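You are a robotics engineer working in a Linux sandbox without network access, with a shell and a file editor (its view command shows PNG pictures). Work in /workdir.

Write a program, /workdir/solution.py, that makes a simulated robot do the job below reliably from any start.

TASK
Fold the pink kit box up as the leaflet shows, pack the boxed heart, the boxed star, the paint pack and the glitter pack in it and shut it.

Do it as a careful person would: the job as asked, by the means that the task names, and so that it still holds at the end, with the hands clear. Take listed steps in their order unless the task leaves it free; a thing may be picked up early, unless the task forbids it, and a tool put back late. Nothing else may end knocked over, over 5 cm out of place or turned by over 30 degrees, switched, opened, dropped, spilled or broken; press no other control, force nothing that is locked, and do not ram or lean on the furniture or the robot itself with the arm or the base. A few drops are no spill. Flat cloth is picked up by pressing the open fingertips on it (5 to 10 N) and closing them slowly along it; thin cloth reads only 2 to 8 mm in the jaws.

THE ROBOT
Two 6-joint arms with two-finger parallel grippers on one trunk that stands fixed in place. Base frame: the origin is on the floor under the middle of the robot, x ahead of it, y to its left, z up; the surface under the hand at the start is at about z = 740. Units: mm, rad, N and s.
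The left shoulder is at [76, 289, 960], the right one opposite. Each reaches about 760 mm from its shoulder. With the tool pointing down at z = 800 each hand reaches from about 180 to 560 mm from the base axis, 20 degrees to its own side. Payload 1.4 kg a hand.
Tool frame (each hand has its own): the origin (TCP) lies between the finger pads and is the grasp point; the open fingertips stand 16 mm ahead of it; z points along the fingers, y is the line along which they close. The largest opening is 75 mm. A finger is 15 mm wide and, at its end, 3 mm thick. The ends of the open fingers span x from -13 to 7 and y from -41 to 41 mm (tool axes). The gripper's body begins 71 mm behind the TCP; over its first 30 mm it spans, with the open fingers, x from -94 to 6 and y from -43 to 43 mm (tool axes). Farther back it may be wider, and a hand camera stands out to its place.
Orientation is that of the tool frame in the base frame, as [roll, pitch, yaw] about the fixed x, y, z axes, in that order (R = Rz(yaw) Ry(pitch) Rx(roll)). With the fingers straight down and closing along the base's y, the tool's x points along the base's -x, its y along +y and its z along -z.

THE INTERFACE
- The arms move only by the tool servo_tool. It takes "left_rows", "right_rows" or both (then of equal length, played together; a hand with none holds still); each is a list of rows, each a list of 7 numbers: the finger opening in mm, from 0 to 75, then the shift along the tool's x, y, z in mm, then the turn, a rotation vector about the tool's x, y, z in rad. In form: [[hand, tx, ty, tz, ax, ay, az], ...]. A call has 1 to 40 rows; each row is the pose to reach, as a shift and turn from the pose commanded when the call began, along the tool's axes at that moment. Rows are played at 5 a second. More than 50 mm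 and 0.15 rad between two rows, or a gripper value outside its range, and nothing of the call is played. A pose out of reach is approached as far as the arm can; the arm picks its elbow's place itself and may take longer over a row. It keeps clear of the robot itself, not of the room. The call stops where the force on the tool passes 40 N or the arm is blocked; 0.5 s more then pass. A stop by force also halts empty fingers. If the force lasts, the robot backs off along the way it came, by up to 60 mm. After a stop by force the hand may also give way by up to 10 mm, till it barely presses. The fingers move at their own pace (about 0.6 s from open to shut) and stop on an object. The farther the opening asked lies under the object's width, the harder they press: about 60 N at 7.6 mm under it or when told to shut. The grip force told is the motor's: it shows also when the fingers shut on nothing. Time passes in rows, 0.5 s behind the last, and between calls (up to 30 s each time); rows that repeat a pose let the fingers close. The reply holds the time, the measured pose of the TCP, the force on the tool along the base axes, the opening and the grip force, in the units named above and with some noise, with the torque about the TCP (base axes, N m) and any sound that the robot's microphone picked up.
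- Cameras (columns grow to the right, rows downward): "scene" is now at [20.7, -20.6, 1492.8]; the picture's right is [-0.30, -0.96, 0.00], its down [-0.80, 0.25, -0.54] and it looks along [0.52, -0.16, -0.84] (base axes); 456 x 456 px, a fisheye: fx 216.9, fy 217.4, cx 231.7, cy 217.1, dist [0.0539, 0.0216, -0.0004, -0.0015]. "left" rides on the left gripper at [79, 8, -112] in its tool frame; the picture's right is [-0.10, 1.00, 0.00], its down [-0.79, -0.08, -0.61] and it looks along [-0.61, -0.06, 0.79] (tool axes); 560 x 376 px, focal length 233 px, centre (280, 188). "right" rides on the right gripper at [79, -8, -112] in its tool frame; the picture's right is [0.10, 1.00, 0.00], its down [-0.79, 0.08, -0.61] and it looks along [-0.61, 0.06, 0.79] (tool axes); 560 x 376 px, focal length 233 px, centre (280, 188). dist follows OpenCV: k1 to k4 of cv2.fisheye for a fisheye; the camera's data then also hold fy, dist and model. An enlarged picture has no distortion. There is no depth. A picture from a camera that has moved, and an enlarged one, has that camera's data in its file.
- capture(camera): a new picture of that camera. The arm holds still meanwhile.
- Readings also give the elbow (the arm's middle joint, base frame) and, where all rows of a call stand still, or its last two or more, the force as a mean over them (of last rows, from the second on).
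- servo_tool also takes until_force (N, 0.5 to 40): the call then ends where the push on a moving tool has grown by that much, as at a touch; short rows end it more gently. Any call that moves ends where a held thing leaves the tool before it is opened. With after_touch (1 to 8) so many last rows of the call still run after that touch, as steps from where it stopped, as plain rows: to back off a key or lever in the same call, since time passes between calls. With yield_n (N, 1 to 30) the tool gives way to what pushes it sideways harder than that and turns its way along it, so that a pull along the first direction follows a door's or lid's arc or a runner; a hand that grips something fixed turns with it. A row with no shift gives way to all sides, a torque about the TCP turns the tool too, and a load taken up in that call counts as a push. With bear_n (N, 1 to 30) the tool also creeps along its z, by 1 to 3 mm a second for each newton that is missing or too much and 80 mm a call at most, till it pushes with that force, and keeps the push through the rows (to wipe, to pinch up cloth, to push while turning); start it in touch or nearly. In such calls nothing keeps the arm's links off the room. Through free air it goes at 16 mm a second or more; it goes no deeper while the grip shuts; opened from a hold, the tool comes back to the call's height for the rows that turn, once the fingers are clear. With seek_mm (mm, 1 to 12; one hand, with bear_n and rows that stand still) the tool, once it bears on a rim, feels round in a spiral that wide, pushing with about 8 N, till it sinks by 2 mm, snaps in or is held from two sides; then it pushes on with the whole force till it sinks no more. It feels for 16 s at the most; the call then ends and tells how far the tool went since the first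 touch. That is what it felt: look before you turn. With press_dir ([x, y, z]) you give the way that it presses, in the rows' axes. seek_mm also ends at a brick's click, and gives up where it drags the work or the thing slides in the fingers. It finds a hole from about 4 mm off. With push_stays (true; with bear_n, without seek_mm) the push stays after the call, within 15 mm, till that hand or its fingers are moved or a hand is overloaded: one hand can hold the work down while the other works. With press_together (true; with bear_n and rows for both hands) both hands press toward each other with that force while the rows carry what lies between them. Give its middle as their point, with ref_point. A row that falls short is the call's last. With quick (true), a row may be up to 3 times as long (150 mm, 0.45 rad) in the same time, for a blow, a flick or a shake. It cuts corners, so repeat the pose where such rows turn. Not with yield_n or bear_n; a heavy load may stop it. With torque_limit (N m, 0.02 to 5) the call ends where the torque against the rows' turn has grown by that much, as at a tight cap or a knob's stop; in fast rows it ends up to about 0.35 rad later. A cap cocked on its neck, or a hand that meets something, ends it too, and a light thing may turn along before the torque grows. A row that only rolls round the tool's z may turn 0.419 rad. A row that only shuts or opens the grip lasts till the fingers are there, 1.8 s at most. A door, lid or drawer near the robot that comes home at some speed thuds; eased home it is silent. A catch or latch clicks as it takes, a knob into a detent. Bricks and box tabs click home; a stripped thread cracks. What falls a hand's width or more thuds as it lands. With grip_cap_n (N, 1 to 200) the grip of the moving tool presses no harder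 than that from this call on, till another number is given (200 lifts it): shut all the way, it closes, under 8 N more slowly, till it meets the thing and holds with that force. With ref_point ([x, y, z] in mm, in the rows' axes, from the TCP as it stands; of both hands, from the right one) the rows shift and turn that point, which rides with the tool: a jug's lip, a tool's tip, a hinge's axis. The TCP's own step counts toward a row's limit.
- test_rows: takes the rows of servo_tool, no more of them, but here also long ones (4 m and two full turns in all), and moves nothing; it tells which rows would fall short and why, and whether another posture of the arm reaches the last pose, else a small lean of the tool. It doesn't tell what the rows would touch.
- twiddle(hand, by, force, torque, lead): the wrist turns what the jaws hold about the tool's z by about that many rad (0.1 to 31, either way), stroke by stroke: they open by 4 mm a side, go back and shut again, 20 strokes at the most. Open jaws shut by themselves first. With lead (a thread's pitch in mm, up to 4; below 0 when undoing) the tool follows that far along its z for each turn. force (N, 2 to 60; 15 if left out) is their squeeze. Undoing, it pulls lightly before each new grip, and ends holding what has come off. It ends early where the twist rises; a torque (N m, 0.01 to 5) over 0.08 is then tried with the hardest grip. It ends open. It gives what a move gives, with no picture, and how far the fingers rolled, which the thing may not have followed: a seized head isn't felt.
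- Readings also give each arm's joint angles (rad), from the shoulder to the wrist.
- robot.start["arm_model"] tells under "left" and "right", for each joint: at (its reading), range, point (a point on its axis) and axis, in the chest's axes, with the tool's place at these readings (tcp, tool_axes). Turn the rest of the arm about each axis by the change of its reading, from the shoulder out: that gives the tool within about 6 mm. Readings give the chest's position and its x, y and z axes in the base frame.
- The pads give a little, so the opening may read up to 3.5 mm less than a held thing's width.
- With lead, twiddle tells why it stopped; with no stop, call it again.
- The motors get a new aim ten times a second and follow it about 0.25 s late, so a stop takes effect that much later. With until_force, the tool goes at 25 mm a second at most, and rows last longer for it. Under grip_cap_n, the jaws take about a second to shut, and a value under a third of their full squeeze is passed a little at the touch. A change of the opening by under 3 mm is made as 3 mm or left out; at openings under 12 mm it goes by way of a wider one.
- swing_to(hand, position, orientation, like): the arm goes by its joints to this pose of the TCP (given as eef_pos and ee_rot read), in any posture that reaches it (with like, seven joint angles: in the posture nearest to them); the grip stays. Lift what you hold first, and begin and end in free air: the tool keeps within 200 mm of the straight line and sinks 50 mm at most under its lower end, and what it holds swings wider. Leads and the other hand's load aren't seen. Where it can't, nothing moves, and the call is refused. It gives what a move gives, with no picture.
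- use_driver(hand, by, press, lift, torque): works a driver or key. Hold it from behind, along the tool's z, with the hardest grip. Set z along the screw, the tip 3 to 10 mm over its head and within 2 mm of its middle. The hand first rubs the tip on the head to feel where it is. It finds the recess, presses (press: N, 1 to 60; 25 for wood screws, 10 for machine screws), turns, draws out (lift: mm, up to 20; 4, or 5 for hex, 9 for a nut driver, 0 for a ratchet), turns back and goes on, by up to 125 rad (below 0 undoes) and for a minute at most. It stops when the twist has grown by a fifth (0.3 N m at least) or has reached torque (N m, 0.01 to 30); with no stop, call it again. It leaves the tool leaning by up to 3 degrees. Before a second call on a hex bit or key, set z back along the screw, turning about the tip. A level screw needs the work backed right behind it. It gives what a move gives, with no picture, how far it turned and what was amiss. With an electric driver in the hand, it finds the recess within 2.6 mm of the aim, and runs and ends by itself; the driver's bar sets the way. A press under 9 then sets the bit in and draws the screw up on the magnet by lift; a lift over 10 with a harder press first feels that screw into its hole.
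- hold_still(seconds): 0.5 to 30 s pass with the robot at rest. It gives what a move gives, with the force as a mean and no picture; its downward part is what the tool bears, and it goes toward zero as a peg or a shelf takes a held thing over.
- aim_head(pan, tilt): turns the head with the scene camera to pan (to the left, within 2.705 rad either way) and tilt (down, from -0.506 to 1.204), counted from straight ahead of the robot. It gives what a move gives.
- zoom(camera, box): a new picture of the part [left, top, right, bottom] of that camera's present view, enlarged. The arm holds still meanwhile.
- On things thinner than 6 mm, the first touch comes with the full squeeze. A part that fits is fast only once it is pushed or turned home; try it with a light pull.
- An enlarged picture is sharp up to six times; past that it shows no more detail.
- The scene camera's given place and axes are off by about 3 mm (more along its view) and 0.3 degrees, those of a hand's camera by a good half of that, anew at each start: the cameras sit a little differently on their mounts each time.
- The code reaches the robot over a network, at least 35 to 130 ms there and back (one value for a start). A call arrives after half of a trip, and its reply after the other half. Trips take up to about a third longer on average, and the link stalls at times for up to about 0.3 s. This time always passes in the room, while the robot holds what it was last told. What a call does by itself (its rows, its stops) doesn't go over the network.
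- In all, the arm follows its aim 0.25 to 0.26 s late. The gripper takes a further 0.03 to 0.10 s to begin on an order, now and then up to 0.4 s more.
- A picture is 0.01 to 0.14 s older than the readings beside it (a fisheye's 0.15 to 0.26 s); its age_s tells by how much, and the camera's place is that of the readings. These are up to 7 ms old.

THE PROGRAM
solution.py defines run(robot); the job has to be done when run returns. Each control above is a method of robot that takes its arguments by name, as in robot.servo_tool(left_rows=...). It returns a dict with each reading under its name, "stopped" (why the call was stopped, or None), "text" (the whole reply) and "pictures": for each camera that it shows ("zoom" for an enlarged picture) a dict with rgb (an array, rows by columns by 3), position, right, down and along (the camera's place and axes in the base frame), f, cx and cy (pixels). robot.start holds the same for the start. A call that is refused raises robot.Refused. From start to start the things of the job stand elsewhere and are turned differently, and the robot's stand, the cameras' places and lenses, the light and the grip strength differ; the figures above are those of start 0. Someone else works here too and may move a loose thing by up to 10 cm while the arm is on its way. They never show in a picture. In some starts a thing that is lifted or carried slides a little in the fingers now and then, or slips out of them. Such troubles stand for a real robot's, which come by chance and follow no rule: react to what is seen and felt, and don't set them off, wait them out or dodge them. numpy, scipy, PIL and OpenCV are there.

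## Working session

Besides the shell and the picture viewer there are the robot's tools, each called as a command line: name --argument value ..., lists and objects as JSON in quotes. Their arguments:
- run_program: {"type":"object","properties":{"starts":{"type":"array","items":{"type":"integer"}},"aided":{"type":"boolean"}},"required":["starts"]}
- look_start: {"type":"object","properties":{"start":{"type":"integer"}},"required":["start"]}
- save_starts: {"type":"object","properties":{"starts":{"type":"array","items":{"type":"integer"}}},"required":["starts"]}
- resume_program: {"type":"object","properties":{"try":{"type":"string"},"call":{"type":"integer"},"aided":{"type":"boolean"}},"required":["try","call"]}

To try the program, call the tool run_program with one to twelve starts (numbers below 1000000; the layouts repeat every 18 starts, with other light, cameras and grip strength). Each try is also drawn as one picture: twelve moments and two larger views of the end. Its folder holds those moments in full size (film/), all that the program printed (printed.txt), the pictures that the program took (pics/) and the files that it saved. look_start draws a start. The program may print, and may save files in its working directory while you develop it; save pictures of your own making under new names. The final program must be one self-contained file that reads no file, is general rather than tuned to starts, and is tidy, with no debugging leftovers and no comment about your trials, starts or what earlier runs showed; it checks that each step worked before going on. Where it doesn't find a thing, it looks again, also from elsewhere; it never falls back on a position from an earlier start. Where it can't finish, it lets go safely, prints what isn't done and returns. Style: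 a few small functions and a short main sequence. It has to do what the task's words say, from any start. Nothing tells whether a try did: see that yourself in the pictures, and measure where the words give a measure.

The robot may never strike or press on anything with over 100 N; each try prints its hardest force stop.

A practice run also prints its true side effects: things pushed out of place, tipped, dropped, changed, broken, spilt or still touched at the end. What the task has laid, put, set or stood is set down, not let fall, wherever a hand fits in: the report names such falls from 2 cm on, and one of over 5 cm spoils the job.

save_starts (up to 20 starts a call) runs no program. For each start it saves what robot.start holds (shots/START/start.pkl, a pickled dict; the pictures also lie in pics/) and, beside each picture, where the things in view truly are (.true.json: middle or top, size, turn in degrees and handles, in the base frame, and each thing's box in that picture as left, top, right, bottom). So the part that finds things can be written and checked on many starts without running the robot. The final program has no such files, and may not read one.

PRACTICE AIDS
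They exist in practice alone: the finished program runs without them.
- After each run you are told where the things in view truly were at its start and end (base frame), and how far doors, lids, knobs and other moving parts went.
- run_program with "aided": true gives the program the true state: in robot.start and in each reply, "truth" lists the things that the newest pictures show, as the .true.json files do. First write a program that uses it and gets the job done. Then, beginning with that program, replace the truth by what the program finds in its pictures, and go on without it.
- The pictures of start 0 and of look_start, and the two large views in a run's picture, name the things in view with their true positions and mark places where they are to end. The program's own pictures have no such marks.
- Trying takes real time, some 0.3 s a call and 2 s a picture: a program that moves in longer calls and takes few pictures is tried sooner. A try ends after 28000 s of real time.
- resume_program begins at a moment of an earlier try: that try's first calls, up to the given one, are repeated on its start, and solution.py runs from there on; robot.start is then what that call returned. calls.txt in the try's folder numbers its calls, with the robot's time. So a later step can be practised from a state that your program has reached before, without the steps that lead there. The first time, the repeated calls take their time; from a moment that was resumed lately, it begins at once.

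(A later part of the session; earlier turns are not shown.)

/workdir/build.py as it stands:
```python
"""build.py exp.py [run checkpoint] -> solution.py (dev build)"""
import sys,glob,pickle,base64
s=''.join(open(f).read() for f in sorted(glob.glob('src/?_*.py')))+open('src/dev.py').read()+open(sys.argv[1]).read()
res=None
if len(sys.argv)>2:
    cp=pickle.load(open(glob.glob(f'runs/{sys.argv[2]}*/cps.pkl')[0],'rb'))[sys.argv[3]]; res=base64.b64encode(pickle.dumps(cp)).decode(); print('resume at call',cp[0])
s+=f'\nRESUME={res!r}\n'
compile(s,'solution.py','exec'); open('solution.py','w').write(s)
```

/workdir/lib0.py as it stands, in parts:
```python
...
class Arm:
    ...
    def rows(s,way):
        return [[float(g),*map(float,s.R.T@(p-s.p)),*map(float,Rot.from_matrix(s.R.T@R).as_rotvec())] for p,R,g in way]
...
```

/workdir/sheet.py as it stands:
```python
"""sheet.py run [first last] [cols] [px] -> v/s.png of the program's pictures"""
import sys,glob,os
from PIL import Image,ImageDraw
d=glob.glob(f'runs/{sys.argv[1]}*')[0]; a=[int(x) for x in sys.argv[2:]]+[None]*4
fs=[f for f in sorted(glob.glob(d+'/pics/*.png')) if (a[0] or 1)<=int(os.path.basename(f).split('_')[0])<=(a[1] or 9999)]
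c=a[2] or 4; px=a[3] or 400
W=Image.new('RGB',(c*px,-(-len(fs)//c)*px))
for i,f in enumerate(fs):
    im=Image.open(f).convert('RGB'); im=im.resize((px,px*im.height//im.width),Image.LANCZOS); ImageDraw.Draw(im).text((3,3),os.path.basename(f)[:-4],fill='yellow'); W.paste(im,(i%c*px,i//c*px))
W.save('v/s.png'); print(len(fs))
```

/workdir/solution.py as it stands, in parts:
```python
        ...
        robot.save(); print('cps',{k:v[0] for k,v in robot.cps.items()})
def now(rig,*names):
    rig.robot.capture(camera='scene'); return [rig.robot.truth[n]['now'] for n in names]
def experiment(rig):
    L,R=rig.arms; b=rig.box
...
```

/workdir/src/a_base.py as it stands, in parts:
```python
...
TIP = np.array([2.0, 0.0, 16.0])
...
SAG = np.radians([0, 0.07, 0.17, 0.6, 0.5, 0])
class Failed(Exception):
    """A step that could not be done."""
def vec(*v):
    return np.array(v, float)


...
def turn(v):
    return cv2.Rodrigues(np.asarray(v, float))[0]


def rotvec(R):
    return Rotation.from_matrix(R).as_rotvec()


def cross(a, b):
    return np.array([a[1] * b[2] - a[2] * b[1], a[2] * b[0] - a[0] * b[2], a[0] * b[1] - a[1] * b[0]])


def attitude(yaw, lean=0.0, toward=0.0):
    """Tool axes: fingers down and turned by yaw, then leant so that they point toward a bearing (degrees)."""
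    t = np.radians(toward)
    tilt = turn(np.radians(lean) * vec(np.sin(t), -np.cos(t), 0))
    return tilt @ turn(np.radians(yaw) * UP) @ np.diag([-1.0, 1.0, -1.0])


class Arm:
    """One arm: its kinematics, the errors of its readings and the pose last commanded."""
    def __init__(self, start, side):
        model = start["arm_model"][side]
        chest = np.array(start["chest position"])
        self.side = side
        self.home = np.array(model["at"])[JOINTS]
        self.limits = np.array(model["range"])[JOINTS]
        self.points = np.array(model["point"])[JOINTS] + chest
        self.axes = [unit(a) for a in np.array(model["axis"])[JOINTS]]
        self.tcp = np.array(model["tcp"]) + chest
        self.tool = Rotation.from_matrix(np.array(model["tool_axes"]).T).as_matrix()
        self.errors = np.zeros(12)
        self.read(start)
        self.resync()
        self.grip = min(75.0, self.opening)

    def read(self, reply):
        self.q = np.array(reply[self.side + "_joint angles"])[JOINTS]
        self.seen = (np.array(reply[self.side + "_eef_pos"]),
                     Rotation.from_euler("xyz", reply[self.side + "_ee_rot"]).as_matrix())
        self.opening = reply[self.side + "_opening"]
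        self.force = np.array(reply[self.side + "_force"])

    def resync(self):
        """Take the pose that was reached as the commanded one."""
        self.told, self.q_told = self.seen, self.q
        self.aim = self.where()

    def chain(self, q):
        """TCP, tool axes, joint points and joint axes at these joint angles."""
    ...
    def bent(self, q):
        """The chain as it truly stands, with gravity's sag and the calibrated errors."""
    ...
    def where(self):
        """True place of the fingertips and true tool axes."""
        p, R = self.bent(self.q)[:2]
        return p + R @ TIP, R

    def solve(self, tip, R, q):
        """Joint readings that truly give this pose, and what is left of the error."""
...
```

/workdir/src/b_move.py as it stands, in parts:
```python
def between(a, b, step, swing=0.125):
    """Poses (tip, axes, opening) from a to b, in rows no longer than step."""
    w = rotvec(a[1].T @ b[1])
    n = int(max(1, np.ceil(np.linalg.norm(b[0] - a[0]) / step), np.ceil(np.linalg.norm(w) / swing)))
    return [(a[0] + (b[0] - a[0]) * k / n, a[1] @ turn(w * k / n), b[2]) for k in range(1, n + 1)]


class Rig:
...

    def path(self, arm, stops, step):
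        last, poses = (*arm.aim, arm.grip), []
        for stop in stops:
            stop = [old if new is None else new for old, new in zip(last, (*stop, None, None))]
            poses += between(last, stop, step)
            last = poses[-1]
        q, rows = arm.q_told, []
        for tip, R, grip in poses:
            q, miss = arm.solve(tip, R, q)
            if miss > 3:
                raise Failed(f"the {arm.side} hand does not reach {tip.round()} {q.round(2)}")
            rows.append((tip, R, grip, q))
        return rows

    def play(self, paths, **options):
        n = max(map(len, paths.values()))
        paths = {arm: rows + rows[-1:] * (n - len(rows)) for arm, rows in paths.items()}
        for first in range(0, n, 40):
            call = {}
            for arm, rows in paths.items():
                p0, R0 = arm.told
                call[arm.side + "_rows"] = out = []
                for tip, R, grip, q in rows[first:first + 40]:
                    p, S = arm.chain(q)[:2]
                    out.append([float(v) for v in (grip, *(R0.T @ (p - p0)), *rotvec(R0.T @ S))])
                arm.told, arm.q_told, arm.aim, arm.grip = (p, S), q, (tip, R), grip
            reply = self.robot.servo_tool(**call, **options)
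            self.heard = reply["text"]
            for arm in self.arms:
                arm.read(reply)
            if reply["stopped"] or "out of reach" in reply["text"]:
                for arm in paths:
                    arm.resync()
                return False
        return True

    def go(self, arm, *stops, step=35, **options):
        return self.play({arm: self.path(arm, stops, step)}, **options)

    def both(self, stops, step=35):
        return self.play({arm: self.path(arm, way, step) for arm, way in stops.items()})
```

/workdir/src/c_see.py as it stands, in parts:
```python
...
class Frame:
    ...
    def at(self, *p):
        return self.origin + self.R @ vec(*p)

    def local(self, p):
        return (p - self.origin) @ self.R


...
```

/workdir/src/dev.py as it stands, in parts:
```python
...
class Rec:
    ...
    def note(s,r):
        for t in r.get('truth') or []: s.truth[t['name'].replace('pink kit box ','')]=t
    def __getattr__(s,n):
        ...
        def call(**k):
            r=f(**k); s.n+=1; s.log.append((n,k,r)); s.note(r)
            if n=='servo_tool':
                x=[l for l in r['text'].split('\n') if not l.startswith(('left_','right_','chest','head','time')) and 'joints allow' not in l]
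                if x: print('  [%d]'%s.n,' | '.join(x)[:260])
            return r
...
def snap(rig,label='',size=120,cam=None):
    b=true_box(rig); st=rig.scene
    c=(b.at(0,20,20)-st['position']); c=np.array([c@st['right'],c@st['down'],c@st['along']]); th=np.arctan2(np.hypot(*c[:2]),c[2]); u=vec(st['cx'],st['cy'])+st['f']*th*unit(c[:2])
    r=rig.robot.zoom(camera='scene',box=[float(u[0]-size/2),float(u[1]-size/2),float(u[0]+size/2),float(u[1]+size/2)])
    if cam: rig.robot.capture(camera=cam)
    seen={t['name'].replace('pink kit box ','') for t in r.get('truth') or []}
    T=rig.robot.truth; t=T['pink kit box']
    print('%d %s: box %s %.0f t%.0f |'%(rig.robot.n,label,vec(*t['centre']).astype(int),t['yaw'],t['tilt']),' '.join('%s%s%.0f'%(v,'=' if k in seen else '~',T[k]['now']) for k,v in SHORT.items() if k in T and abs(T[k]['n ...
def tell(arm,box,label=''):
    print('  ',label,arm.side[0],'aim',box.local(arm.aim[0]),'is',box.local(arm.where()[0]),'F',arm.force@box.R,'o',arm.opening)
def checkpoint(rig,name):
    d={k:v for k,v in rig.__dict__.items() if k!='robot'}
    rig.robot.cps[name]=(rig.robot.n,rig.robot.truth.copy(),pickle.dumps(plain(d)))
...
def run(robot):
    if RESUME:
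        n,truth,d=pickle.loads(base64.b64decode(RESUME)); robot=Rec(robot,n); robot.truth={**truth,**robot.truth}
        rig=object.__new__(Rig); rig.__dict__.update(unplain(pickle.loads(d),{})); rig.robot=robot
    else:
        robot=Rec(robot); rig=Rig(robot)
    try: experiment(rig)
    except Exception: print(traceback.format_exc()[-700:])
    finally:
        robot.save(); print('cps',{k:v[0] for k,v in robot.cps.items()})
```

resume_program --try "005_start8" --call 29 --aided true

```text
start 8: the program ran to its end; ended at 70 s after 22 calls; force stops 0; side effects: order box is still touched; picture: runs/008_start8/film.png
truly, at the start (base frame, mm): pink kit box middle [373.0, 9.0, 741.0], turned -87.0 degrees; boxed heart middle [361.0, 209.0, 748.0], turned 75.0 degrees; pink kit box inside top [375.0, 9.0, 743.0], turned -87.0 degrees; boxed star middle [572.0, 210.0, 748.0], turned -112.0 degrees; paint pack middle [297.0, -260.0, 748.0], turned 64.0 degrees; glitter pack middle [399.0, -236.0, 748.0], turned -81.0 degrees; pink kit box right front ear middle [292.0, -105.0, 741.0], turned to -0.0 degrees (shut 90.0, open 0.0); pink kit box right side middle [379.0, -100.0, 741.0], turned to 0.0 degrees (shut 90.0, open 0.0); pink kit box front wall middle [289.0, 4.0, 741.0], turned to -0.0 degrees (shut 90.0, open 0.0); pink kit box wall top middle [263.0, 3.0, 741.0], turned to -0.0 degrees (shut 90.0, open 0.0); pink kit box inner wall middle [238.0, 2.0, 741.0], turned to 0.0 degrees (shut 90.0, open 0.0); pink kit box right back ear middle [463.0, -96.0, 741.0], turned to 0.0 degrees (shut 90.0, open 0.0); pink kit box back wall middle [458.0, 13.0, 741.0], turned to -0.0 degrees (shut 90.0, open 0.0); pink kit box right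 lid wing middle [544.0, -81.0, 741.0], turned to 0.0 degrees (shut 90.0, open 0.0); pink kit box left front ear middle [281.0, 113.0, 741.0], turned to -0.0 degrees (shut 90.0, open 0.0); pink kit box left side middle [368.0, 118.0, 741.0], turned to 0.0 degrees (shut 90.0, open 0.0)
truly, at the end (base frame, mm): pink kit box middle [302.0, -27.0, 741.0], turned -84.0 degrees; boxed heart middle [361.0, 209.0, 748.0], turned 75.0 degrees; pink kit box inside top [304.0, -27.0, 743.0], turned -84.0 degrees; boxed star middle [572.0, 210.0, 748.0], turned -112.0 degrees; paint pack middle [297.0, -260.0, 748.0], turned 64.0 degrees; glitter pack middle [399.0, -236.0, 748.0], turned -81.0 degrees; pink kit box back wall middle [386.0, -18.0, 741.0], turned to 0.0 degrees (shut 90.0, open 0.0); pink kit box front wall middle [218.0, -37.0, 742.0], turned to 0.2 degrees (shut 90.0, open 0.0); pink kit box left side middle [290.0, 81.0, 742.0], turned to 0.2 degrees (shut 90.0, open 0.0); pink kit box wall top middle [193.0, -39.0, 742.0], turned to 0.0 degrees (shut 90.0, open 0.0); pink kit box left back ear middle [373.0, 90.0, 742.0], turned to 0.3 degrees (shut 90.0, open 0.0); pink kit box right side middle [314.0, -136.0, 742.0], turned to 0.2 degrees (shut 90.0, open 0.0); pink kit box right back ear middle [397.0, -126.0, 742.0], turned to 0.3 degrees (shut 90.0, open 0.0); pink kit box left front ear middle [204.0, 72.0, 742.0], turned to 0.0 degrees (shut 90.0, open 0.0); pink kit box inner wall middle [167.0, -42.0, 742.0], turned to 0.0 degrees (shut 90.0, open 0.0); pink kit box right front ear middle [228.0, -145.0, 742.0], turned to 0.2 degrees (shut 90.0, open 0.0)
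truly, parts that move: pink kit box right front ear turns from 90 (shut) to 0 (open) degrees: -0 at the start, -0 to 0.2 on the way, 0.2 at the end; pink kit box right side turns from 90 (shut) to 0 (open) degrees: 0 at the start, 0 to 11.6 on the way, 0.2 at the end; pink kit box front wall turns from 90 (shut) to 0 (open) degrees: -0 at the start, -0 to 0.2 on the way, 0.2 at the end; pink kit box wall top turns from 90 (shut) to 0 (open) degrees: -0 at the start, -0 to -0 on the way, 0 at the end; pink kit box inner wall turns from 90 (shut) to 0 (open) degrees: 0 at the start, 0 to 0 on the way, 0 at the end; pink kit box right back ear turns from 90 (shut) to 0 (open) degrees: 0 at the start, 0 to 0.3 on the way, 0.3 at the end; pink kit box back wall turns from 90 (shut) to 0 (open) degrees: -0 at the start, -0 to 0.1 on the way, 0 at the end; pink kit box right lid wing turns from 90 (shut) to 0 (open) degrees: 0 at the start, 0 to 0 on the way, 0 at the end
    l aim [-45.  -0. -33.] is [-40.5   5.7   2.5] F [-6.3 -1.1 17.8] o 0.0
y3 [137.8   1.7   0.5] [10.1  0.5  2.6]
8 [137.4   2.5   2.2] [ 9.1  1.  -0.5] [1.3]
14 [137.2   1.2   6.1] [ 7.5  0.8 -2.8] [6.5]
20 [136.3   1.2  10.4] [ 8.   1.1 -2.1] [11.6]
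26 [100.   -6.6  20.7] [ 1.  -2.3 -0.7] [0.0]
32 [93.8  0.2 28.2] [ 0.2  0.1 -0.9] [0.0]
43 y3: box [376   2 741] -87 t0 | 
45 rel: box [376   2 741] -87 t0 | 
    l aim [-0. 20. -6.] is [ 0.5 19.6 13.3] F [-1.8 -0.6  8.1] o 60.5
  [49] left hand out of reach, approached as far as the arm can: row 9 (row 9: the arm would meet the robot's body; short by 5.0 mm and 0.0 rad)
    l aim [ 26.2 -69.9  17.8] is [ 26.2 -69.9  17.8] F [0.9 4.1 6.8] o 60.2
  [50] left hand out of reach, approached as far as the arm can: row 1 (row 1: the arm would meet the robot's body; short by 27.0 mm and 0.0 rad)
51 dragged: box [302 -27 741] -84 t0 | 
cps {'dragged': 51}
```

```bash
cd /workdir
python3 - <<'E'
s=open('src/dev.py').read()
s=s.replace("r=f(**k); s.n+=1; s.log.append((n,k,r)); s.note(r)","r=f(**k); s.n+=1; s.log.append((n,k,r)); s.note(r); r['told']={a.side:a.q_told for a in s.rig.arms}; r['n']=s.n")
s=s.replace("    try: experiment(rig)","    robot.rig=rig\n    try: experiment(rig)")
open('src/dev.py','w').write(s)
E
cat > e2.py <<'E'
def reach(rig,arm,tip,R):
    q,m=arm.solve(tip,R,arm.q_told)
    if m>3: return 'j'
    p,S=arm.chain(q)[:2]; p0,R0=arm.told
    t=rig.robot.test_rows(**{arm.side+'_rows':[[0.,*map(float,R0.T@(p-p0)),*map(float,rotvec(R0.T@S))]]})['text']
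    return 'B' if 'body' in t else 'o' if 'other' in t else 'x' if 'short by' in t else '.'
def experiment(rig):
    L,R=rig.arms; b=rig.box
    rng=np.random.default_rng(0)
    for RR in(attitude(-45,30,-90),attitude(0,0,0),attitude(-90,30,0)):
        rig.go(L,(b.at(0,0,30),RR),(b.at(0,0,-15),))
        for i in range(8):
            rig.go(L,(b.at(rng.uniform(-9,9),rng.uniform(-9,9),rng.uniform(-30,-8)),RR@turn(rng.normal(size=3)*0.03)),step=10)
        rig.go(L,(b.at(0,0,30),))
    rig.go(L,(vec(330,330,900),attitude(0)))
    for yaw,lean,to in((0,0,0),(60,0,0),(120,0,0),(0,35,90),(45,45,45),(0,45,0)):
        print(yaw,lean,to,' '.join(''.join(reach(rig,R,vec(x,y,760),attitude(yaw,lean,to)) for x in(200,240,280,320,360,400)) for y in(-150,-75,0,75)))
E
python3 build.py e2.py 005 cal
```

```text
resume at call 29
```

resume_program --try "005_start8" --call 29 --aided true

```text
start 8: the program ran to its end; ended at 107 s after 171 calls; force stops 0; side effects: none; picture: runs/009_start8/film.png
truly, at the start (base frame, mm): pink kit box middle [373.0, 9.0, 741.0], turned -87.0 degrees; boxed heart middle [361.0, 209.0, 748.0], turned 75.0 degrees; pink kit box inside top [375.0, 9.0, 743.0], turned -87.0 degrees; boxed star middle [572.0, 210.0, 748.0], turned -112.0 degrees; paint pack middle [297.0, -260.0, 748.0], turned 64.0 degrees; glitter pack middle [399.0, -236.0, 748.0], turned -81.0 degrees; pink kit box right front ear middle [292.0, -105.0, 741.0], turned to -0.0 degrees (shut 90.0, open 0.0); pink kit box right side middle [379.0, -100.0, 741.0], turned to 0.0 degrees (shut 90.0, open 0.0); pink kit box front wall middle [289.0, 4.0, 741.0], turned to -0.0 degrees (shut 90.0, open 0.0); pink kit box wall top middle [263.0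, 3.0, 741.0], turned to -0.0 degrees (shut 90.0, open 0.0); pink kit box inner wall middle [238.0, 2.0, 741.0], turned to 0.0 degrees (shut 90.0, open 0.0); pink kit box right back ear middle [463.0, -96.0, 741.0], turned to 0.0 degrees (shut 90.0, open 0.0); pink kit box back wall middle [458.0, 13.0, 741.0], turned to -0.0 degrees (shut 90.0, open 0.0); pink kit box right lid wing middle [544.0, -81.0, 741.0], turned to 0.0 degrees (shut 90.0, open 0.0); pink kit box left front ear middle [281.0, 113.0, 741.0], turned to -0.0 degrees (shut 90.0, open 0.0); pink kit box left side middle [368.0, 118.0, 741.0], turned to 0.0 degrees (shut 90.0, open 0.0)
truly, at the end (base frame, mm): pink kit box middle [386.0, -5.0, 742.0], turned -86.0 degrees; boxed heart middle [361.0, 209.0, 748.0], turned 75.0 degrees; pink kit box inside top [388.0, -5.0, 743.0], turned -86.0 degrees; boxed star middle [572.0, 210.0, 748.0], turned -112.0 degrees; paint pack middle [297.0, -260.0, 748.0], turned 64.0 degrees; glitter pack middle [399.0, -236.0, 748.0], turned -81.0 degrees; pink kit box right front ear middle [307.0, -119.0, 742.0], turned to 0.0 degrees (shut 90.0, open 0.0); pink kit box right side middle [394.0, -114.0, 742.0], turned to 0.1 degrees (shut 90.0, open 0.0); pink kit box right back ear middle [477.0, -108.0, 742.0], turned to 0.2 degrees (shut 90.0, open 0.0); pink kit box left side middle [379.0, 104.0, 742.0], turned to 0.2 degrees (shut 90.0, open 0.0); pink kit box left front ear middle [293.0, 98.0, 742.0], turned to -0.0 degrees (shut 90.0, open 0.0); pink kit box left back ear middle [463.0, 109.0, 742.0], turned to 0.2 degrees (shut 90.0, open 0.0); pink kit box front wall middle [302.0, -10.0, 742.0], turned to 0.0 degrees (shut 90.0, open 0.0); pink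 kit box wall top middle [276.0, -12.0, 742.0], turned to 0.0 degrees (shut 90.0, open 0.0); pink kit box inner wall middle [251.0, -14.0, 742.0], turned to -0.0 degrees (shut 90.0, open 0.0); pink kit box right lid wing middle [558.0, -92.0, 742.0], turned to 0.0 degrees (shut 90.0, open 0.0)
truly, parts that move: pink kit box right front ear turns from 90 (shut) to 0 (open) degrees: -0 at the start, -0 to -0 on the way, 0 at the end; pink kit box right side turns from 90 (shut) to 0 (open) degrees: 0 at the start, 0 to 0.1 on the way, 0.1 at the end; pink kit box front wall turns from 90 (shut) to 0 (open) degrees: -0 at the start, -0 to -0 on the way, 0 at the end; pink kit box wall top turns from 90 (shut) to 0 (open) degrees: -0 at the start, -0 to -0 on the way, 0 at the end; pink kit box inner wall turns from 90 (shut) to 0 (open) degrees: 0 at the start, 0 to 0 on the way, -0 at the end; pink kit box right back ear turns from 90 (shut) to 0 (open) degrees: 0 at the start, 0 to 0.2 on the way, 0.2 at the end; pink kit box back wall turns from 90 (shut) to 0 (open) degrees: -0 at the start, -0 to 0.1 on the way, 0 at the end; pink kit box right lid wing turns from 90 (shut) to 0 (open) degrees: 0 at the start, 0 to 0 on the way, 0 at the end
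0 0 0 ...... ...... ...... .....j
60 0 0 ...... ...... ...... .....j
120 0 0 BB.... BB.... BB.... BB....
0 35 90 BB.... BB.... BB.... BB....
45 45 45 jj.... BB.... BB.... BB....
0 45 0 BBBB.. BBBB.. BBBB.. BBBB..
cps {}
```

```bash
cd /workdir; cat > an.py <<'E'
import pickle,numpy as np,sys,glob,collections
exec(''.join(open(f).read() for f in sorted(glob.glob('src/a_*.py'))))
np.set_printoptions(precision=2,suppress=True,linewidth=160)
log=pickle.load(open('runs/009_start8/log.pkl','rb'))
T=[r['text'] for n,k,r in log if n=='test_rows']
for i in(0,3,24,47,48,72,120): print(i,T[i][:400])
st=pickle.load(open('shots/8/start.pkl','rb')); a=Arm(st,'left')
X=[];Y=[]
for n,k,r in log:
    if n=='servo_tool':
        a.read(r); p,R,P,A=a.chain(a.q); tau=np.cross(A,(p-P)/1000)@a.force+A@np.array(r['left_ft_torque'])
        X.append(a.q-r['told']['left']);Y.append(tau)
X,Y=np.array(X),np.array(Y)
for j in range(6):
    k=np.polyfit(X[:,j],Y[:,j],1); print(j,k,np.std(Y[:,j]-np.polyval(k,X[:,j])).round(2),'range',np.degrees([X[:,j].min(),X[:,j].max()]))
E
python3 an.py
```

```text
0 every row is in reach
3 every row is in reach
24 every row is in reach
47 right hand would fall short: row 1 (row 1: the arm would meet the robot's body; short by 12.0 mm and 0.122 rad; no clear posture reaches the last pose from here; it does with the tool turned by [-0.157, 0.209, 0.0] rad about the base axes)
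48 every row is in reach
72 every row is in reach
120 every row is in reach
0 [66.26  0.08] 0.37 range [-1.23  1.09]
1 [65.04 -0.24] 0.8 range [-3.93  0.58]
2 [64.36 -0.29] 0.67 range [-1.57  1.1 ]
3 [10.15  0.06] 0.49 range [-2.01  6.7 ]
4 [10.31 -0.08] 0.21 range [-2.99  5.15]
5 [8.6  0.01] 0.08 range [-1.38  1.41]
```

View /workdir/runs/008_start8/film.png

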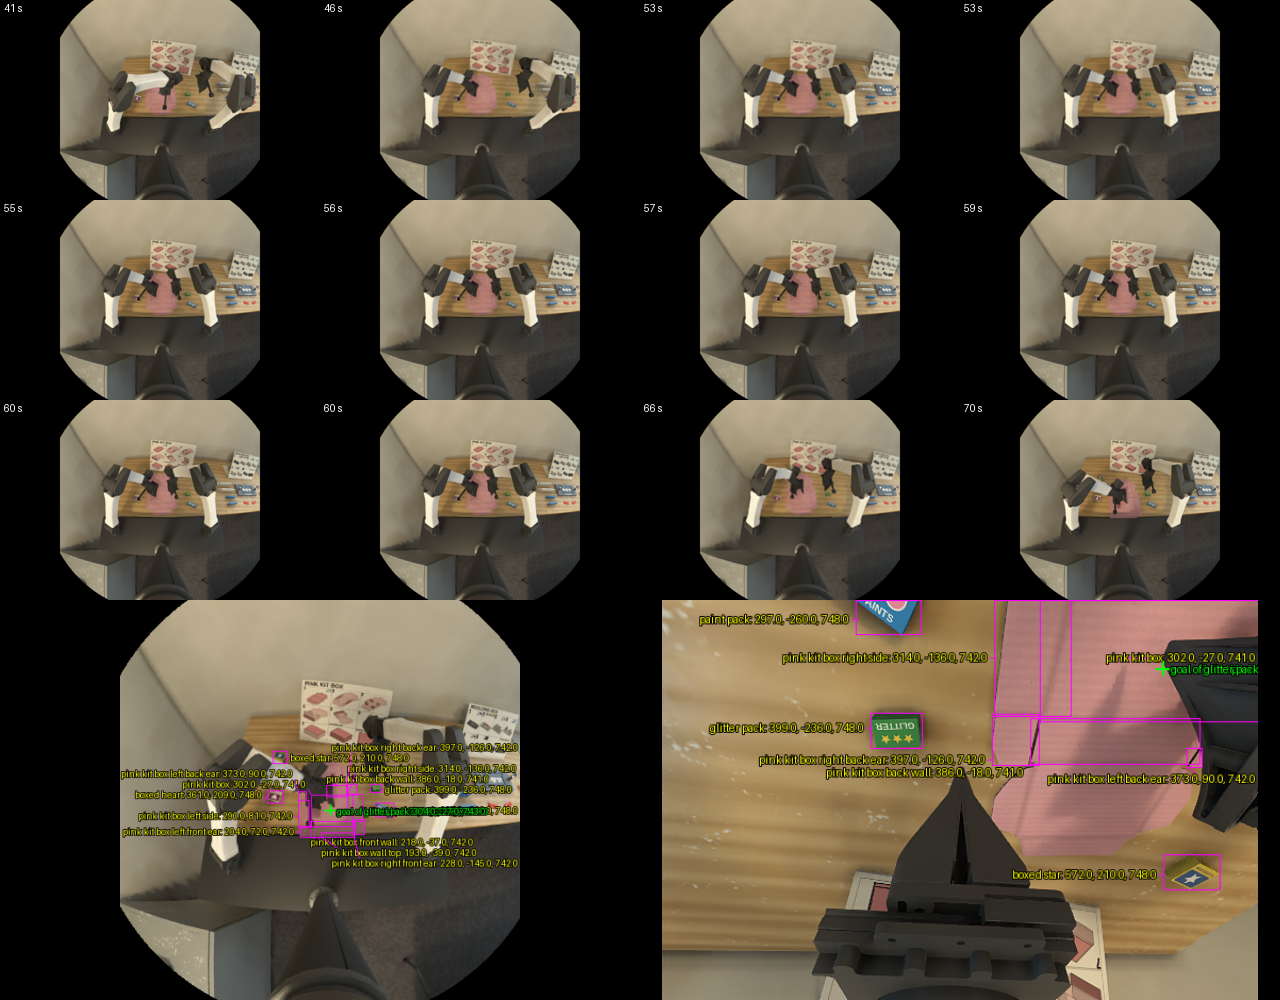

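```bash
cd /workdir
python3 - <<'E'
s=open('src/a_base.py').read()
s=s.replace("SAG = ","STIFF = np.array([72, 72, 72, 10, 10, 10.0])\nSAG = ",1)
s=s.replace('''        self.grip = min(75.0, self.opening)
''','''        self.grip = min(75.0, self.opening)
''')
s=s.replace('''        self.told, self.q_told = self.seen, self.q
''','''        self.told, self.q_told, self.push = self.seen, self.q, np.zeros(3)
''')
s=s.replace('''        p, R = self.bent(self.q)[:2]
        return p + R @ TIP, R
''','''        p, R = self.bent(self.q - SAG * STIFF * (self.q_told - self.q))[:2]
        return p + R @ TIP, R

    def pushing(self, q, force):
        """The joint angles to command so that the fingertips, held at q, push with this force."""
        p, R, P, A = self.bent(q)
        return q + (1 / STIFF + SAG) * (np.cross(A, p + R @ TIP - P) @ force) / 1000
''')
open('src/a_base.py','w').write(s)
s=open('src/b_move.py').read()
s=s.replace('''"""Poses (tip, axes, opening) from a to b, in rows no longer than step."""''','''"""Poses (tip, axes, opening, push) from a to b, in rows no longer than step."""''')
s=s.replace('''np.ceil(np.linalg.norm(w) / swing)))
    return [(a[0] + (b[0] - a[0]) * k / n, a[1] @ turn(w * k / n), b[2]) for k in range(1, n + 1)]''','''np.ceil(np.linalg.norm(w) / swing),
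                np.ceil(np.linalg.norm(b[3] - a[3]) / 4)))
    return [(a[0] + (b[0] - a[0]) * t, a[1] @ turn(w * t), b[2], a[3] + (b[3] - a[3]) * t)
            for t in np.arange(1, n + 1) / n]''')
s=s.replace("last, poses = (*arm.aim, arm.grip), []","last, poses = (*arm.aim, arm.grip, arm.push), []")
s=s.replace("(*stop, None, None))","(*stop, None, None, None))")
s=s.replace("for tip, R, grip in poses:","for tip, R, grip, push in poses:")
s=s.replace("rows.append((tip, R, grip, q))","rows.append((tip, R, grip, push, arm.pushing(q, push)))")
s=s.replace("for tip, R, grip, q in rows[first","for tip, R, grip, push, q in rows[first")
s=s.replace("arm.aim, arm.grip = (p, S), q, (tip, R), grip","arm.aim, arm.grip, arm.push = (p, S), q, (tip, R), grip, push")
open('src/b_move.py','w').write(s)
s=open('src/dev.py').read()
s=s.replace("    robot.rig=rig\n","    robot.rig=rig\n    for a in rig.arms: a.__dict__.setdefault('push',np.zeros(3))\n")
s+='''def now(rig,*names):
    rig.robot.capture(camera='scene'); return [rig.robot.truth[n]['now'] for n in names]
'''
open('src/dev.py','w').write(s)
E
cat > e2.py <<'E'
def experiment(rig):
    L,R=rig.arms; b=rig.box
    F=lambda *f: b.R@vec(*f)
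    rig.go(L,(b.at(-45,0,30),attitude(-45,30,-90)),(b.at(-45,0,2),),(None,None,None,F(0,0,-20))); tell(L,b)
    RR=attitude(-60,0,93)
    rig.go(R,(b.at(150,0,40),attitude(3,8,93),0),(b.at(145,0,5),),(b.at(142,0,0),None,None,F(0,0,-1.5)),(b.at(133,0,0),),step=15); tell(R,b)
    rig.both({L:[(None,None,None,F(10,0,-20))],R:[(None,None,None,F(-15,0,-1))]}); tell(L,b);tell(R,b)
    checkpoint(rig,'pushed')
    def arc(a,r=46.5,off=0): 
        a=np.radians(a); return b.at(86.5+r*np.cos(a)+off*np.sin(a),0,r*np.sin(a)-off*np.cos(a))
    for a in(8,16,24,32,40):
        rig.go(R,(arc(a),None,None,F(-15,0,1)),step=3); print(a,b.local(R.where()[0]),R.force@b.R,now(rig,'right side'))
    snap(rig,'up')
    rig.both({L:[(None,None,None,F(0,0,-12))],R:[(None,None,None,F(0,0,0)),(b.at(150,0,25),)]}); snap(rig,'rel')
    checkpoint(rig,'lifted')
E
python3 build.py e2.py 005 cal
```

```text
resume at call 29
```

resume_program --try "005_start8" --call 29 --aided true

```text
start 8: the program ran to its end; ended at 62 s after 16 calls; force stops 0; side effects: order box is still touched; picture: runs/010_start8/film.png
truly, at the start (base frame, mm): pink kit box middle [373.0, 9.0, 741.0], turned -87.0 degrees; boxed heart middle [361.0, 209.0, 748.0], turned 75.0 degrees; pink kit box inside top [375.0, 9.0, 743.0], turned -87.0 degrees; boxed star middle [572.0, 210.0, 748.0], turned -112.0 degrees; paint pack middle [297.0, -260.0, 748.0], turned 64.0 degrees; glitter pack middle [399.0, -236.0, 748.0], turned -81.0 degrees; pink kit box right front ear middle [292.0, -105.0, 741.0], turned to -0.0 degrees (shut 90.0, open 0.0); pink kit box right side middle [379.0, -100.0, 741.0], turned to 0.0 degrees (shut 90.0, open 0.0); pink kit box front wall middle [289.0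, 4.0, 741.0], turned to -0.0 degrees (shut 90.0, open 0.0); pink kit box wall top middle [263.0, 3.0, 741.0], turned to -0.0 degrees (shut 90.0, open 0.0); pink kit box inner wall middle [238.0, 2.0, 741.0], turned to 0.0 degrees (shut 90.0, open 0.0); pink kit box right back ear middle [463.0, -96.0, 741.0], turned to 0.0 degrees (shut 90.0, open 0.0); pink kit box back wall middle [458.0, 13.0, 741.0], turned to -0.0 degrees (shut 90.0, open 0.0); pink kit box right lid wing middle [544.0, -81.0, 741.0], turned to 0.0 degrees (shut 90.0, open 0.0); pink kit box left front ear middle [281.0, 113.0, 741.0], turned to -0.0 degrees (shut 90.0, open 0.0); pink kit box left side middle [368.0, 118.0, 741.0], turned to 0.0 degrees (shut 90.0, open 0.0)
truly, at the end (base frame, mm): pink kit box middle [374.0, 8.0, 741.0], turned -87.0 degrees; boxed heart middle [361.0, 209.0, 748.0], turned 75.0 degrees; pink kit box inside top [375.0, 8.0, 743.0], turned -87.0 degrees; boxed star middle [572.0, 210.0, 748.0], turned -112.0 degrees; paint pack middle [297.0, -260.0, 748.0], turned 64.0 degrees; glitter pack middle [399.0, -236.0, 748.0], turned -81.0 degrees; pink kit box right side middle [379.0, -101.0, 746.0], turned to 11.7 degrees (shut 90.0, open 0.0); pink kit box left side middle [368.0, 117.0, 742.0], turned to 0.1 degrees (shut 90.0, open 0.0); pink kit box left back ear middle [451.0, 121.0, 742.0], turned to 0.1 degrees (shut 90.0, open 0.0); pink kit box right front ear middle [293.0, -105.0, 746.0], turned to 0.0 degrees (shut 90.0, open 0.0); pink kit box right back ear middle [463.0, -96.0, 746.0], turned to 0.1 degrees (shut 90.0, open 0.0); pink kit box back wall middle [458.0, 12.0, 741.0], turned to 0.1 degrees (shut 90.0, open 0.0); pink kit box front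 wall middle [289.0, 3.0, 742.0], turned to 0.0 degrees (shut 90.0, open 0.0); pink kit box left front ear middle [281.0, 112.0, 742.0], turned to 0.0 degrees (shut 90.0, open 0.0); pink kit box wall top middle [264.0, 2.0, 742.0], turned to -0.0 degrees (shut 90.0, open 0.0); pink kit box inner wall middle [238.0, 1.0, 742.0], turned to -0.0 degrees (shut 90.0, open 0.0)
truly, parts that move: pink kit box right front ear turns from 90 (shut) to 0 (open) degrees: -0 at the start, -0 to -0 on the way, 0 at the end; pink kit box right side turns from 90 (shut) to 0 (open) degrees: 0 at the start, 0 to 35.1 on the way, 11.7 at the end; pink kit box front wall turns from 90 (shut) to 0 (open) degrees: -0 at the start, -0 to -0 on the way, 0 at the end; pink kit box wall top turns from 90 (shut) to 0 (open) degrees: -0 at the start, -0 to -0 on the way, -0 at the end; pink kit box inner wall turns from 90 (shut) to 0 (open) degrees: 0 at the start, 0 to 0 on the way, -0 at the end; pink kit box right back ear turns from 90 (shut) to 0 (open) degrees: 0 at the start, 0 to 0.1 on the way, 0.1 at the end; pink kit box back wall turns from 90 (shut) to 0 (open) degrees: -0 at the start, -0 to 0.1 on the way, 0.1 at the end; pink kit box right lid wing turns from 90 (shut) to 0 (open) degrees: 0 at the start, 0 to 0 on the way, 0 at the end
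    l aim [-45.  -0.   2.] is [-45.3   4.    5.9] F [-0.1  0.7 24. ] o 0.0
    r aim [133.   0.   0.] is [139.9  -0.    0.5] F [ 2.6 -2.1  2.2] o 0.0
    l aim [-45.  -0.   2.] is [-45.5   1.1   5.2] F [-9.8  0.5 24.6] o 0.0
    r aim [133.   0.   0.] is [134.7  -3.5  -0.7] F [15.7 -0.8  1.2] o 0.0
8 [134.5  -3.3   5.2] [16.4 -2.5  0.3] [7.7]
16 [133.5  -4.1  10.5] [15.  -0.9 -1.3] [15.2]
24 [126.4  -2.8  26. ] [15.7 -2.   3.7] [35.1]
32 [40.1 12.2 55.3] [-2.4  4.2 -1.4] [11.7]
40 [35.8 12.5 60. ] [ 0.2 -0.  -0.3] [11.7]
43 up: box [374   8 741] -87 t0 | RS=12
45 rel: box [374   8 741] -87 t0 | RS=12
cps {'pushed': 32, 'lifted': 45}
```

```bash
cd /workdir; cat > e2.py <<'E'
def experiment(rig):
    L,R=rig.arms; b=rig.box
    F=lambda *f: b.R@vec(*f)
    rig.go(R,(b.at(150,0,25),attitude(3,45,93)),(b.at(145,0,2),),(b.at(120,0,2),),step=10); tell(R,b); snap(rig)
    def arc(a,r=33,off=5): 
        a=np.radians(a); return b.at(86.5+r*np.cos(a)+off*np.sin(a),0,1.3+r*np.sin(a)-off*np.cos(a))
    def way(a):
        return (arc(a,30+min(a,90)/18),attitude(3,max(45-a*0.1,0),93),None,F(-4*np.sin(np.radians(a)),0,4*np.cos(np.radians(a))))
    for a in(60,90,120,150):
        rig.go(R,*[way(x) for x in range(20,a+1,10)],step=8); tell(R,b); snap(rig,'to %d'%a)
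        rig.go(R,*[(arc(x),None,None,F(0,0,0)) for x in range(a-10,9,-20)],(b.at(120,0,4),),step=8); snap(rig,'rel')
    rig.robot.hold_still(seconds=5); snap(rig,'later')
    rig.robot.hold_still(seconds=30); snap(rig,'later')
E
python3 build.py e2.py 010 lifted
```

```text
resume at call 45
```

resume_program --try "010_start8" --call 45 --aided true

```text
start 8: the program ran to its end; ended at 75 s after 11 calls; force stops 0; side effects: order box is still touched; picture: runs/011_start8/film.png
truly, at the start (base frame, mm): pink kit box middle [373.0, 9.0, 741.0], turned -87.0 degrees; boxed heart middle [361.0, 209.0, 748.0], turned 75.0 degrees; pink kit box inside top [375.0, 9.0, 743.0], turned -87.0 degrees; boxed star middle [572.0, 210.0, 748.0], turned -112.0 degrees; paint pack middle [297.0, -260.0, 748.0], turned 64.0 degrees; glitter pack middle [399.0, -236.0, 748.0], turned -81.0 degrees; pink kit box right front ear middle [292.0, -105.0, 741.0], turned to -0.0 degrees (shut 90.0, open 0.0); pink kit box right side middle [379.0, -100.0, 741.0], turned to 0.0 degrees (shut 90.0, open 0.0); pink kit box front wall middle [289.0, 4.0, 741.0], turned to -0.0 degrees (shut 90.0, open 0.0); pink kit box wall top middle [263.0, 3.0, 741.0], turned to -0.0 degrees (shut 90.0, open 0.0); pink kit box inner wall middle [238.0, 2.0, 741.0], turned to 0.0 degrees (shut 90.0, open 0.0); pink kit box right back ear middle [463.0, -96.0, 741.0], turned to 0.0 degrees (shut 90.0, open 0.0); pink kit box back wall middle [458.0, 13.0, 741.0], turned to -0.0 degrees (shut 90.0, open 0.0); pink kit box right lid wing middle [544.0, -81.0, 741.0], turned to 0.0 degrees (shut 90.0, open 0.0); pink kit box left front ear middle [281.0, 113.0, 741.0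], turned to -0.0 degrees (shut 90.0, open 0.0); pink kit box left side middle [368.0, 118.0, 741.0], turned to 0.0 degrees (shut 90.0, open 0.0)
truly, at the end (base frame, mm): pink kit box middle [373.0, 8.0, 741.0], turned -87.0 degrees; boxed heart middle [361.0, 209.0, 748.0], turned 75.0 degrees; pink kit box inside top [375.0, 8.0, 743.0], turned -87.0 degrees; boxed star middle [572.0, 210.0, 748.0], turned -112.0 degrees; paint pack middle [297.0, -260.0, 748.0], turned 64.0 degrees; glitter pack middle [399.0, -236.0, 748.0], turned -81.0 degrees; pink kit box right side middle [379.0, -97.0, 755.0], turned to 37.2 degrees (shut 90.0, open 0.0); pink kit box left side middle [368.0, 117.0, 742.0], turned to 0.6 degrees (shut 90.0, open 0.0); pink kit box right back ear middle [462.0, -92.0, 755.0], turned to 0.1 degrees (shut 90.0, open 0.0); pink kit box right front ear middle [292.0, -101.0, 755.0], turned to -0.0 degrees (shut 90.0, open 0.0); pink kit box left back ear middle [451.0, 121.0, 742.0], turned to 0.1 degrees (shut 90.0, open 0.0); pink kit box back wall middle [458.0, 12.0, 742.0], turned to 0.1 degrees (shut 90.0, open 0.0); pink kit box front wall middle [289.0, 4.0, 742.0], turned to 0.0 degrees (shut 90.0, open 0.0); pink kit box left front ear middle [281.0, 112.0, 742.0], turned to 0.0 degrees (shut 90.0, open 0.0); pink kit box wall top middle [263.0, 2.0, 742.0], turned to -0.0 degrees (shut 90.0, open 0.0); pink kit box inner wall middle [238.0, 1.0, 742.0], turned to -0.0 degrees (shut 90.0, open 0.0)
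truly, parts that move: pink kit box right front ear turns from 90 (shut) to 0 (open) degrees: -0 at the start, -0 to -0 on the way, -0 at the end; pink kit box right side turns from 90 (shut) to 0 (open) degrees: 0 at the start, 0 to 77.2 on the way, 37.2 at the end; pink kit box front wall turns from 90 (shut) to 0 (open) degrees: -0 at the start, -0 to -0 on the way, 0 at the end; pink kit box wall top turns from 90 (shut) to 0 (open) degrees: -0 at the start, -0 to -0 on the way, -0 at the end; pink kit box inner wall turns from 90 (shut) to 0 (open) degrees: 0 at the start, 0 to 0 on the way, -0 at the end; pink kit box right back ear turns from 90 (shut) to 0 (open) degrees: 0 at the start, 0 to 0.1 on the way, 0.1 at the end; pink kit box back wall turns from 90 (shut) to 0 (open) degrees: -0 at the start, -0 to 0.2 on the way, 0.1 at the end; pink kit box right lid wing turns from 90 (shut) to 0 (open) degrees: 0 at the start, 0 to 0 on the way, 0 at the end
    r aim [120.  -0.   2.] is [129.1   2.7   0.8] F [5.1 0.7 2.9] o 0.0
47 : box [374   8 741] -87 t0 | RS=12
    r aim [107.5   0.   27.7] is [107.8   1.2  30.8] F [ 5.   0.1 -1.2] o 0.0
49 to 60: box [374   8 741] -87 t0 | RS=62
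51 rel: box [374   8 741] -87 t0 | RS=29
    r aim [91.5 -0.  36.3] is [97.1  0.2 27.9] F [ 3.8  0.8 -3.7] o 0.0
53 to 90: box [373   8 742] -87 t0 | RS=77
55 rel: box [373   8 741] -87 t0 | RS=37
^^^^^^^^^^^^^^^^^^^^^^^^
  File "solution.py", line 175, in go
    return self.play({arm: self.path(arm, stops, step)}, **options)
           ~~~~~~~~~^^^^^^^^^^^^^^^^^^^^^^^^^^^^^^^^^^^^^^^^^^^^^^^
  File "solution.py", line 164, in play
    reply = self.robot.servo_tool(**call, **options)
  File "solution.py", line 338, in call
    r=f(**k); s.n+=1; s.log.append((n,k,r)); s.note(r); r['told']={a.side:a.q_told for a in s.rig.arms}; r['n']=s.n
    return self._answer()
           ~~~~~~~~~~~~^^
Refused: row 1 steps farther than a row can; nothing moved

cps {}
```

```bash
cd /workdir; python3 - <<'E'
s=open('src/b_move.py').read()
a=s.index("    def path("); b=s.index("    def go(")
s=s[:a]+'''    def path(self, arm, stops, step):
        """Rows (tip, axes, opening, push, joint angles) through the stops; None in a stop keeps the last value."""
        last, poses = (*arm.aim, arm.grip, arm.push), []
        for stop in stops:
            stop = [old if new is None else new for old, new in zip(last, (*stop, None, None, None))]
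            poses += between(last, stop, step)
            last = poses[-1]
        q, told, rows = arm.q, arm.q_told, []
        for tip, R, grip, push in poses:
            q, miss = arm.solve(tip, R, q)
            if miss > 3:
                raise Failed(f"the {arm.side} hand does not reach {tip.round()} {q.round(2)}")
            goal = arm.pushing(q, push)
            (p0, R0), (p1, R1) = arm.chain(told)[:2], arm.chain(goal)[:2]
            n = int(max(np.linalg.norm(p1 - p0) / 44, np.linalg.norm(rotvec(R0.T @ R1)) / 0.135)) + 1
            rows += [(tip, R, grip, push, told + (goal - told) * k / n) for k in range(1, n + 1)]
            told = goal
        return rows

'''+s[s.index("    def play("):]
open('src/b_move.py','w').write(s)
E
cat > e2.py <<'E'
def experiment(rig):
    L,R=rig.arms; b=rig.box
    F=lambda *f: b.R@vec(*f)
    def arc(a,r=33,off=5): 
        a=np.radians(a); return b.at(86.5+r*np.cos(a)+off*np.sin(a),0,1.3+r*np.sin(a)-off*np.cos(a))
    def way(a):
        f=min(6,a/10)
        return (arc(a,30+min(a,90)/18),attitude(3,45,93),None,F(-f*np.sin(np.radians(a)),0,f*np.cos(np.radians(a))))
    rig.go(L,(b.at(-45,0,20),None,None,F(0,0,0)),(b.at(-45,0,20),attitude(-45,40,-90)),(b.at(-45,0,2),None,None,F(0,0,-15)))
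    rig.go(R,(b.at(150,0,25),attitude(3,45,93)),(b.at(145,0,2),),(b.at(120,0,2),),step=10)
    for a in(100,100,120,140,160,175):
        rig.go(R,*[way(x) for x in range(20,a+1,10)],step=8); tell(R,b); snap(rig,'to %d'%a)
        rig.go(R,*[(arc(x),None,None,F(0,0,0)) for x in range(a-30,9,-20)],(b.at(120,0,4),),step=8); snap(rig,'rel')
    rig.robot.hold_still(seconds=5); snap(rig,'later')
    rig.robot.hold_still(seconds=30); snap(rig,'later')
E
python3 build.py e2.py 010 lifted
```

```text
resume at call 45
```

resume_program --try "010_start8" --call 45 --aided true

```text
start 8: the program ran to its end; ended at 145 s after 30 calls; force stops 0; side effects: order box is still touched; order box right side is still touched; picture: runs/012_start8/film.png
truly, at the start (base frame, mm): pink kit box middle [373.0, 9.0, 741.0], turned -87.0 degrees; boxed heart middle [361.0, 209.0, 748.0], turned 75.0 degrees; pink kit box inside top [375.0, 9.0, 743.0], turned -87.0 degrees; boxed star middle [572.0, 210.0, 748.0], turned -112.0 degrees; paint pack middle [297.0, -260.0, 748.0], turned 64.0 degrees; glitter pack middle [399.0, -236.0, 748.0], turned -81.0 degrees; pink kit box right front ear middle [292.0, -105.0, 741.0], turned to -0.0 degrees (shut 90.0, open 0.0); pink kit box right side middle [379.0, -100.0, 741.0], turned to 0.0 degrees (shut 90.0, open 0.0); pink kit box front wall middle [289.0, 4.0, 741.0], turned to -0.0 degrees (shut 90.0, open 0.0); pink kit box wall top middle [263.0, 3.0, 741.0], turned to -0.0 degrees (shut 90.0, open 0.0); pink kit box inner wall middle [238.0, 2.0, 741.0], turned to 0.0 degrees (shut 90.0, open 0.0); pink kit box right back ear middle [463.0, -96.0, 741.0], turned to 0.0 degrees (shut 90.0, open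 0.0); pink kit box back wall middle [458.0, 13.0, 741.0], turned to -0.0 degrees (shut 90.0, open 0.0); pink kit box right lid wing middle [544.0, -81.0, 741.0], turned to 0.0 degrees (shut 90.0, open 0.0); pink kit box left front ear middle [281.0, 113.0, 741.0], turned to -0.0 degrees (shut 90.0, open 0.0); pink kit box left side middle [368.0, 118.0, 741.0], turned to 0.0 degrees (shut 90.0, open 0.0)
truly, at the end (base frame, mm): pink kit box middle [373.0, 8.0, 741.0], turned -87.0 degrees; boxed heart middle [361.0, 209.0, 748.0], turned 75.0 degrees; pink kit box inside top [374.0, 8.0, 743.0], turned -87.0 degrees; boxed star middle [572.0, 210.0, 748.0], turned -112.0 degrees; paint pack middle [297.0, -260.0, 748.0], turned 64.0 degrees; glitter pack middle [399.0, -236.0, 748.0], turned -81.0 degrees; pink kit box right side middle [379.0, -101.0, 747.0], turned to 14.9 degrees (shut 90.0, open 0.0); pink kit box left side middle [367.0, 117.0, 742.0], turned to 0.1 degrees (shut 90.0, open 0.0); pink kit box right back ear middle [462.0, -96.0, 747.0], turned to 0.1 degrees (shut 90.0, open 0.0); pink kit box right front ear middle [292.0, -105.0, 747.0], turned to -0.0 degrees (shut 90.0, open 0.0); pink kit box left front ear middle [280.0, 112.0, 742.0], turned to 0.0 degrees (shut 90.0, open 0.0); pink kit box left back ear middle [450.0, 121.0, 742.0], turned to 0.1 degrees (shut 90.0, open 0.0); pink kit box front wall middle [289.0, 3.0, 742.0], turned to 0.0 degrees (shut 90.0, open 0.0); pink kit box back wall middle [457.0, 12.0, 741.0], turned to 0.1 degrees (shut 90.0, open 0.0); pink kit box wall top middle [263.0, 2.0, 742.0], turned to -0.0 degrees (shut 90.0, open 0.0); pink kit box inner wall middle [237.0, 0.0, 742.0], turned to -0.0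 degrees (shut 90.0, open 0.0)
truly, parts that move: pink kit box right front ear turns from 90 (shut) to 0 (open) degrees: -0 at the start, -0 to -0 on the way, -0 at the end; pink kit box right side turns from 90 (shut) to 0 (open) degrees: 0 at the start, 0 to 121.1 on the way, 14.9 at the end; pink kit box front wall turns from 90 (shut) to 0 (open) degrees: -0 at the start, -0 to -0 on the way, 0 at the end; pink kit box wall top turns from 90 (shut) to 0 (open) degrees: -0 at the start, -0 to -0 on the way, -0 at the end; pink kit box inner wall turns from 90 (shut) to 0 (open) degrees: 0 at the start, 0 to 0 on the way, -0 at the end; pink kit box right back ear turns from 90 (shut) to 0 (open) degrees: 0 at the start, 0 to 0.1 on the way, 0.1 at the end; pink kit box back wall turns from 90 (shut) to 0 (open) degrees: -0 at the start, -0 to 0.1 on the way, 0.1 at the end; pink kit box right lid wing turns from 90 (shut) to 0 (open) degrees: 0 at the start, 0 to 0 on the way, 0 at the end
    r aim [85.3  0.  36.6] is [77.3 -0.9 40.7] F [ 2.8 -1.4  1.6] o 0.0
49 to 100: box [373   8 741] -87 t0 | RS=108
51 rel: box [373   8 741] -87 t0 | RS=54
    r aim [85.3  0.  36.6] is [76.3 -0.6 44.7] F [2.2 0.6 0. ] o 0.0
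53 to 100: box [373   8 741] -87 t0 | RS=106
55 rel: box [373   8 741] -87 t0 | RS=57
    r aim [73.3  0.  34.1] is [65.9  1.3 41.1] F [3.  1.3 2.3] o 0.0
57 to 120: box [373   8 741] -87 t0 | RS=121
59 rel: box [373   8 741] -87 t0 | RS=63
    r aim [62.9  0.  27.6] is [63.  -5.3 19.4] F [ 0.1 -0.1  1. ] o 0.0
61 to 140: box [373   8 741] -87 t0 | RS=63
63 rel: box [373   8 741] -87 t0 | RS=17
    r aim [55.3 -0.  18. ] is [61.5 -5.2  4.8] F [1.  0.5 2.5] o 0.0
65 to 160: box [373   8 741] -87 t0 | RS=39
67 rel: box [373   8 741] -87 t0 | RS=12
    r aim [52.9  0.  12.3] is [61.8 -6.4  4.7] F [2.7 0.3 6. ] o 0.0
69 to 175: box [373   8 741] -87 t0 | RS=34
71 rel: box [373   8 741] -87 t0 | RS=15
73 later: box [373   8 741] -87 t0 | RS=15
75 later: box [373   8 741] -87 t0 | RS=15
cps {}
```

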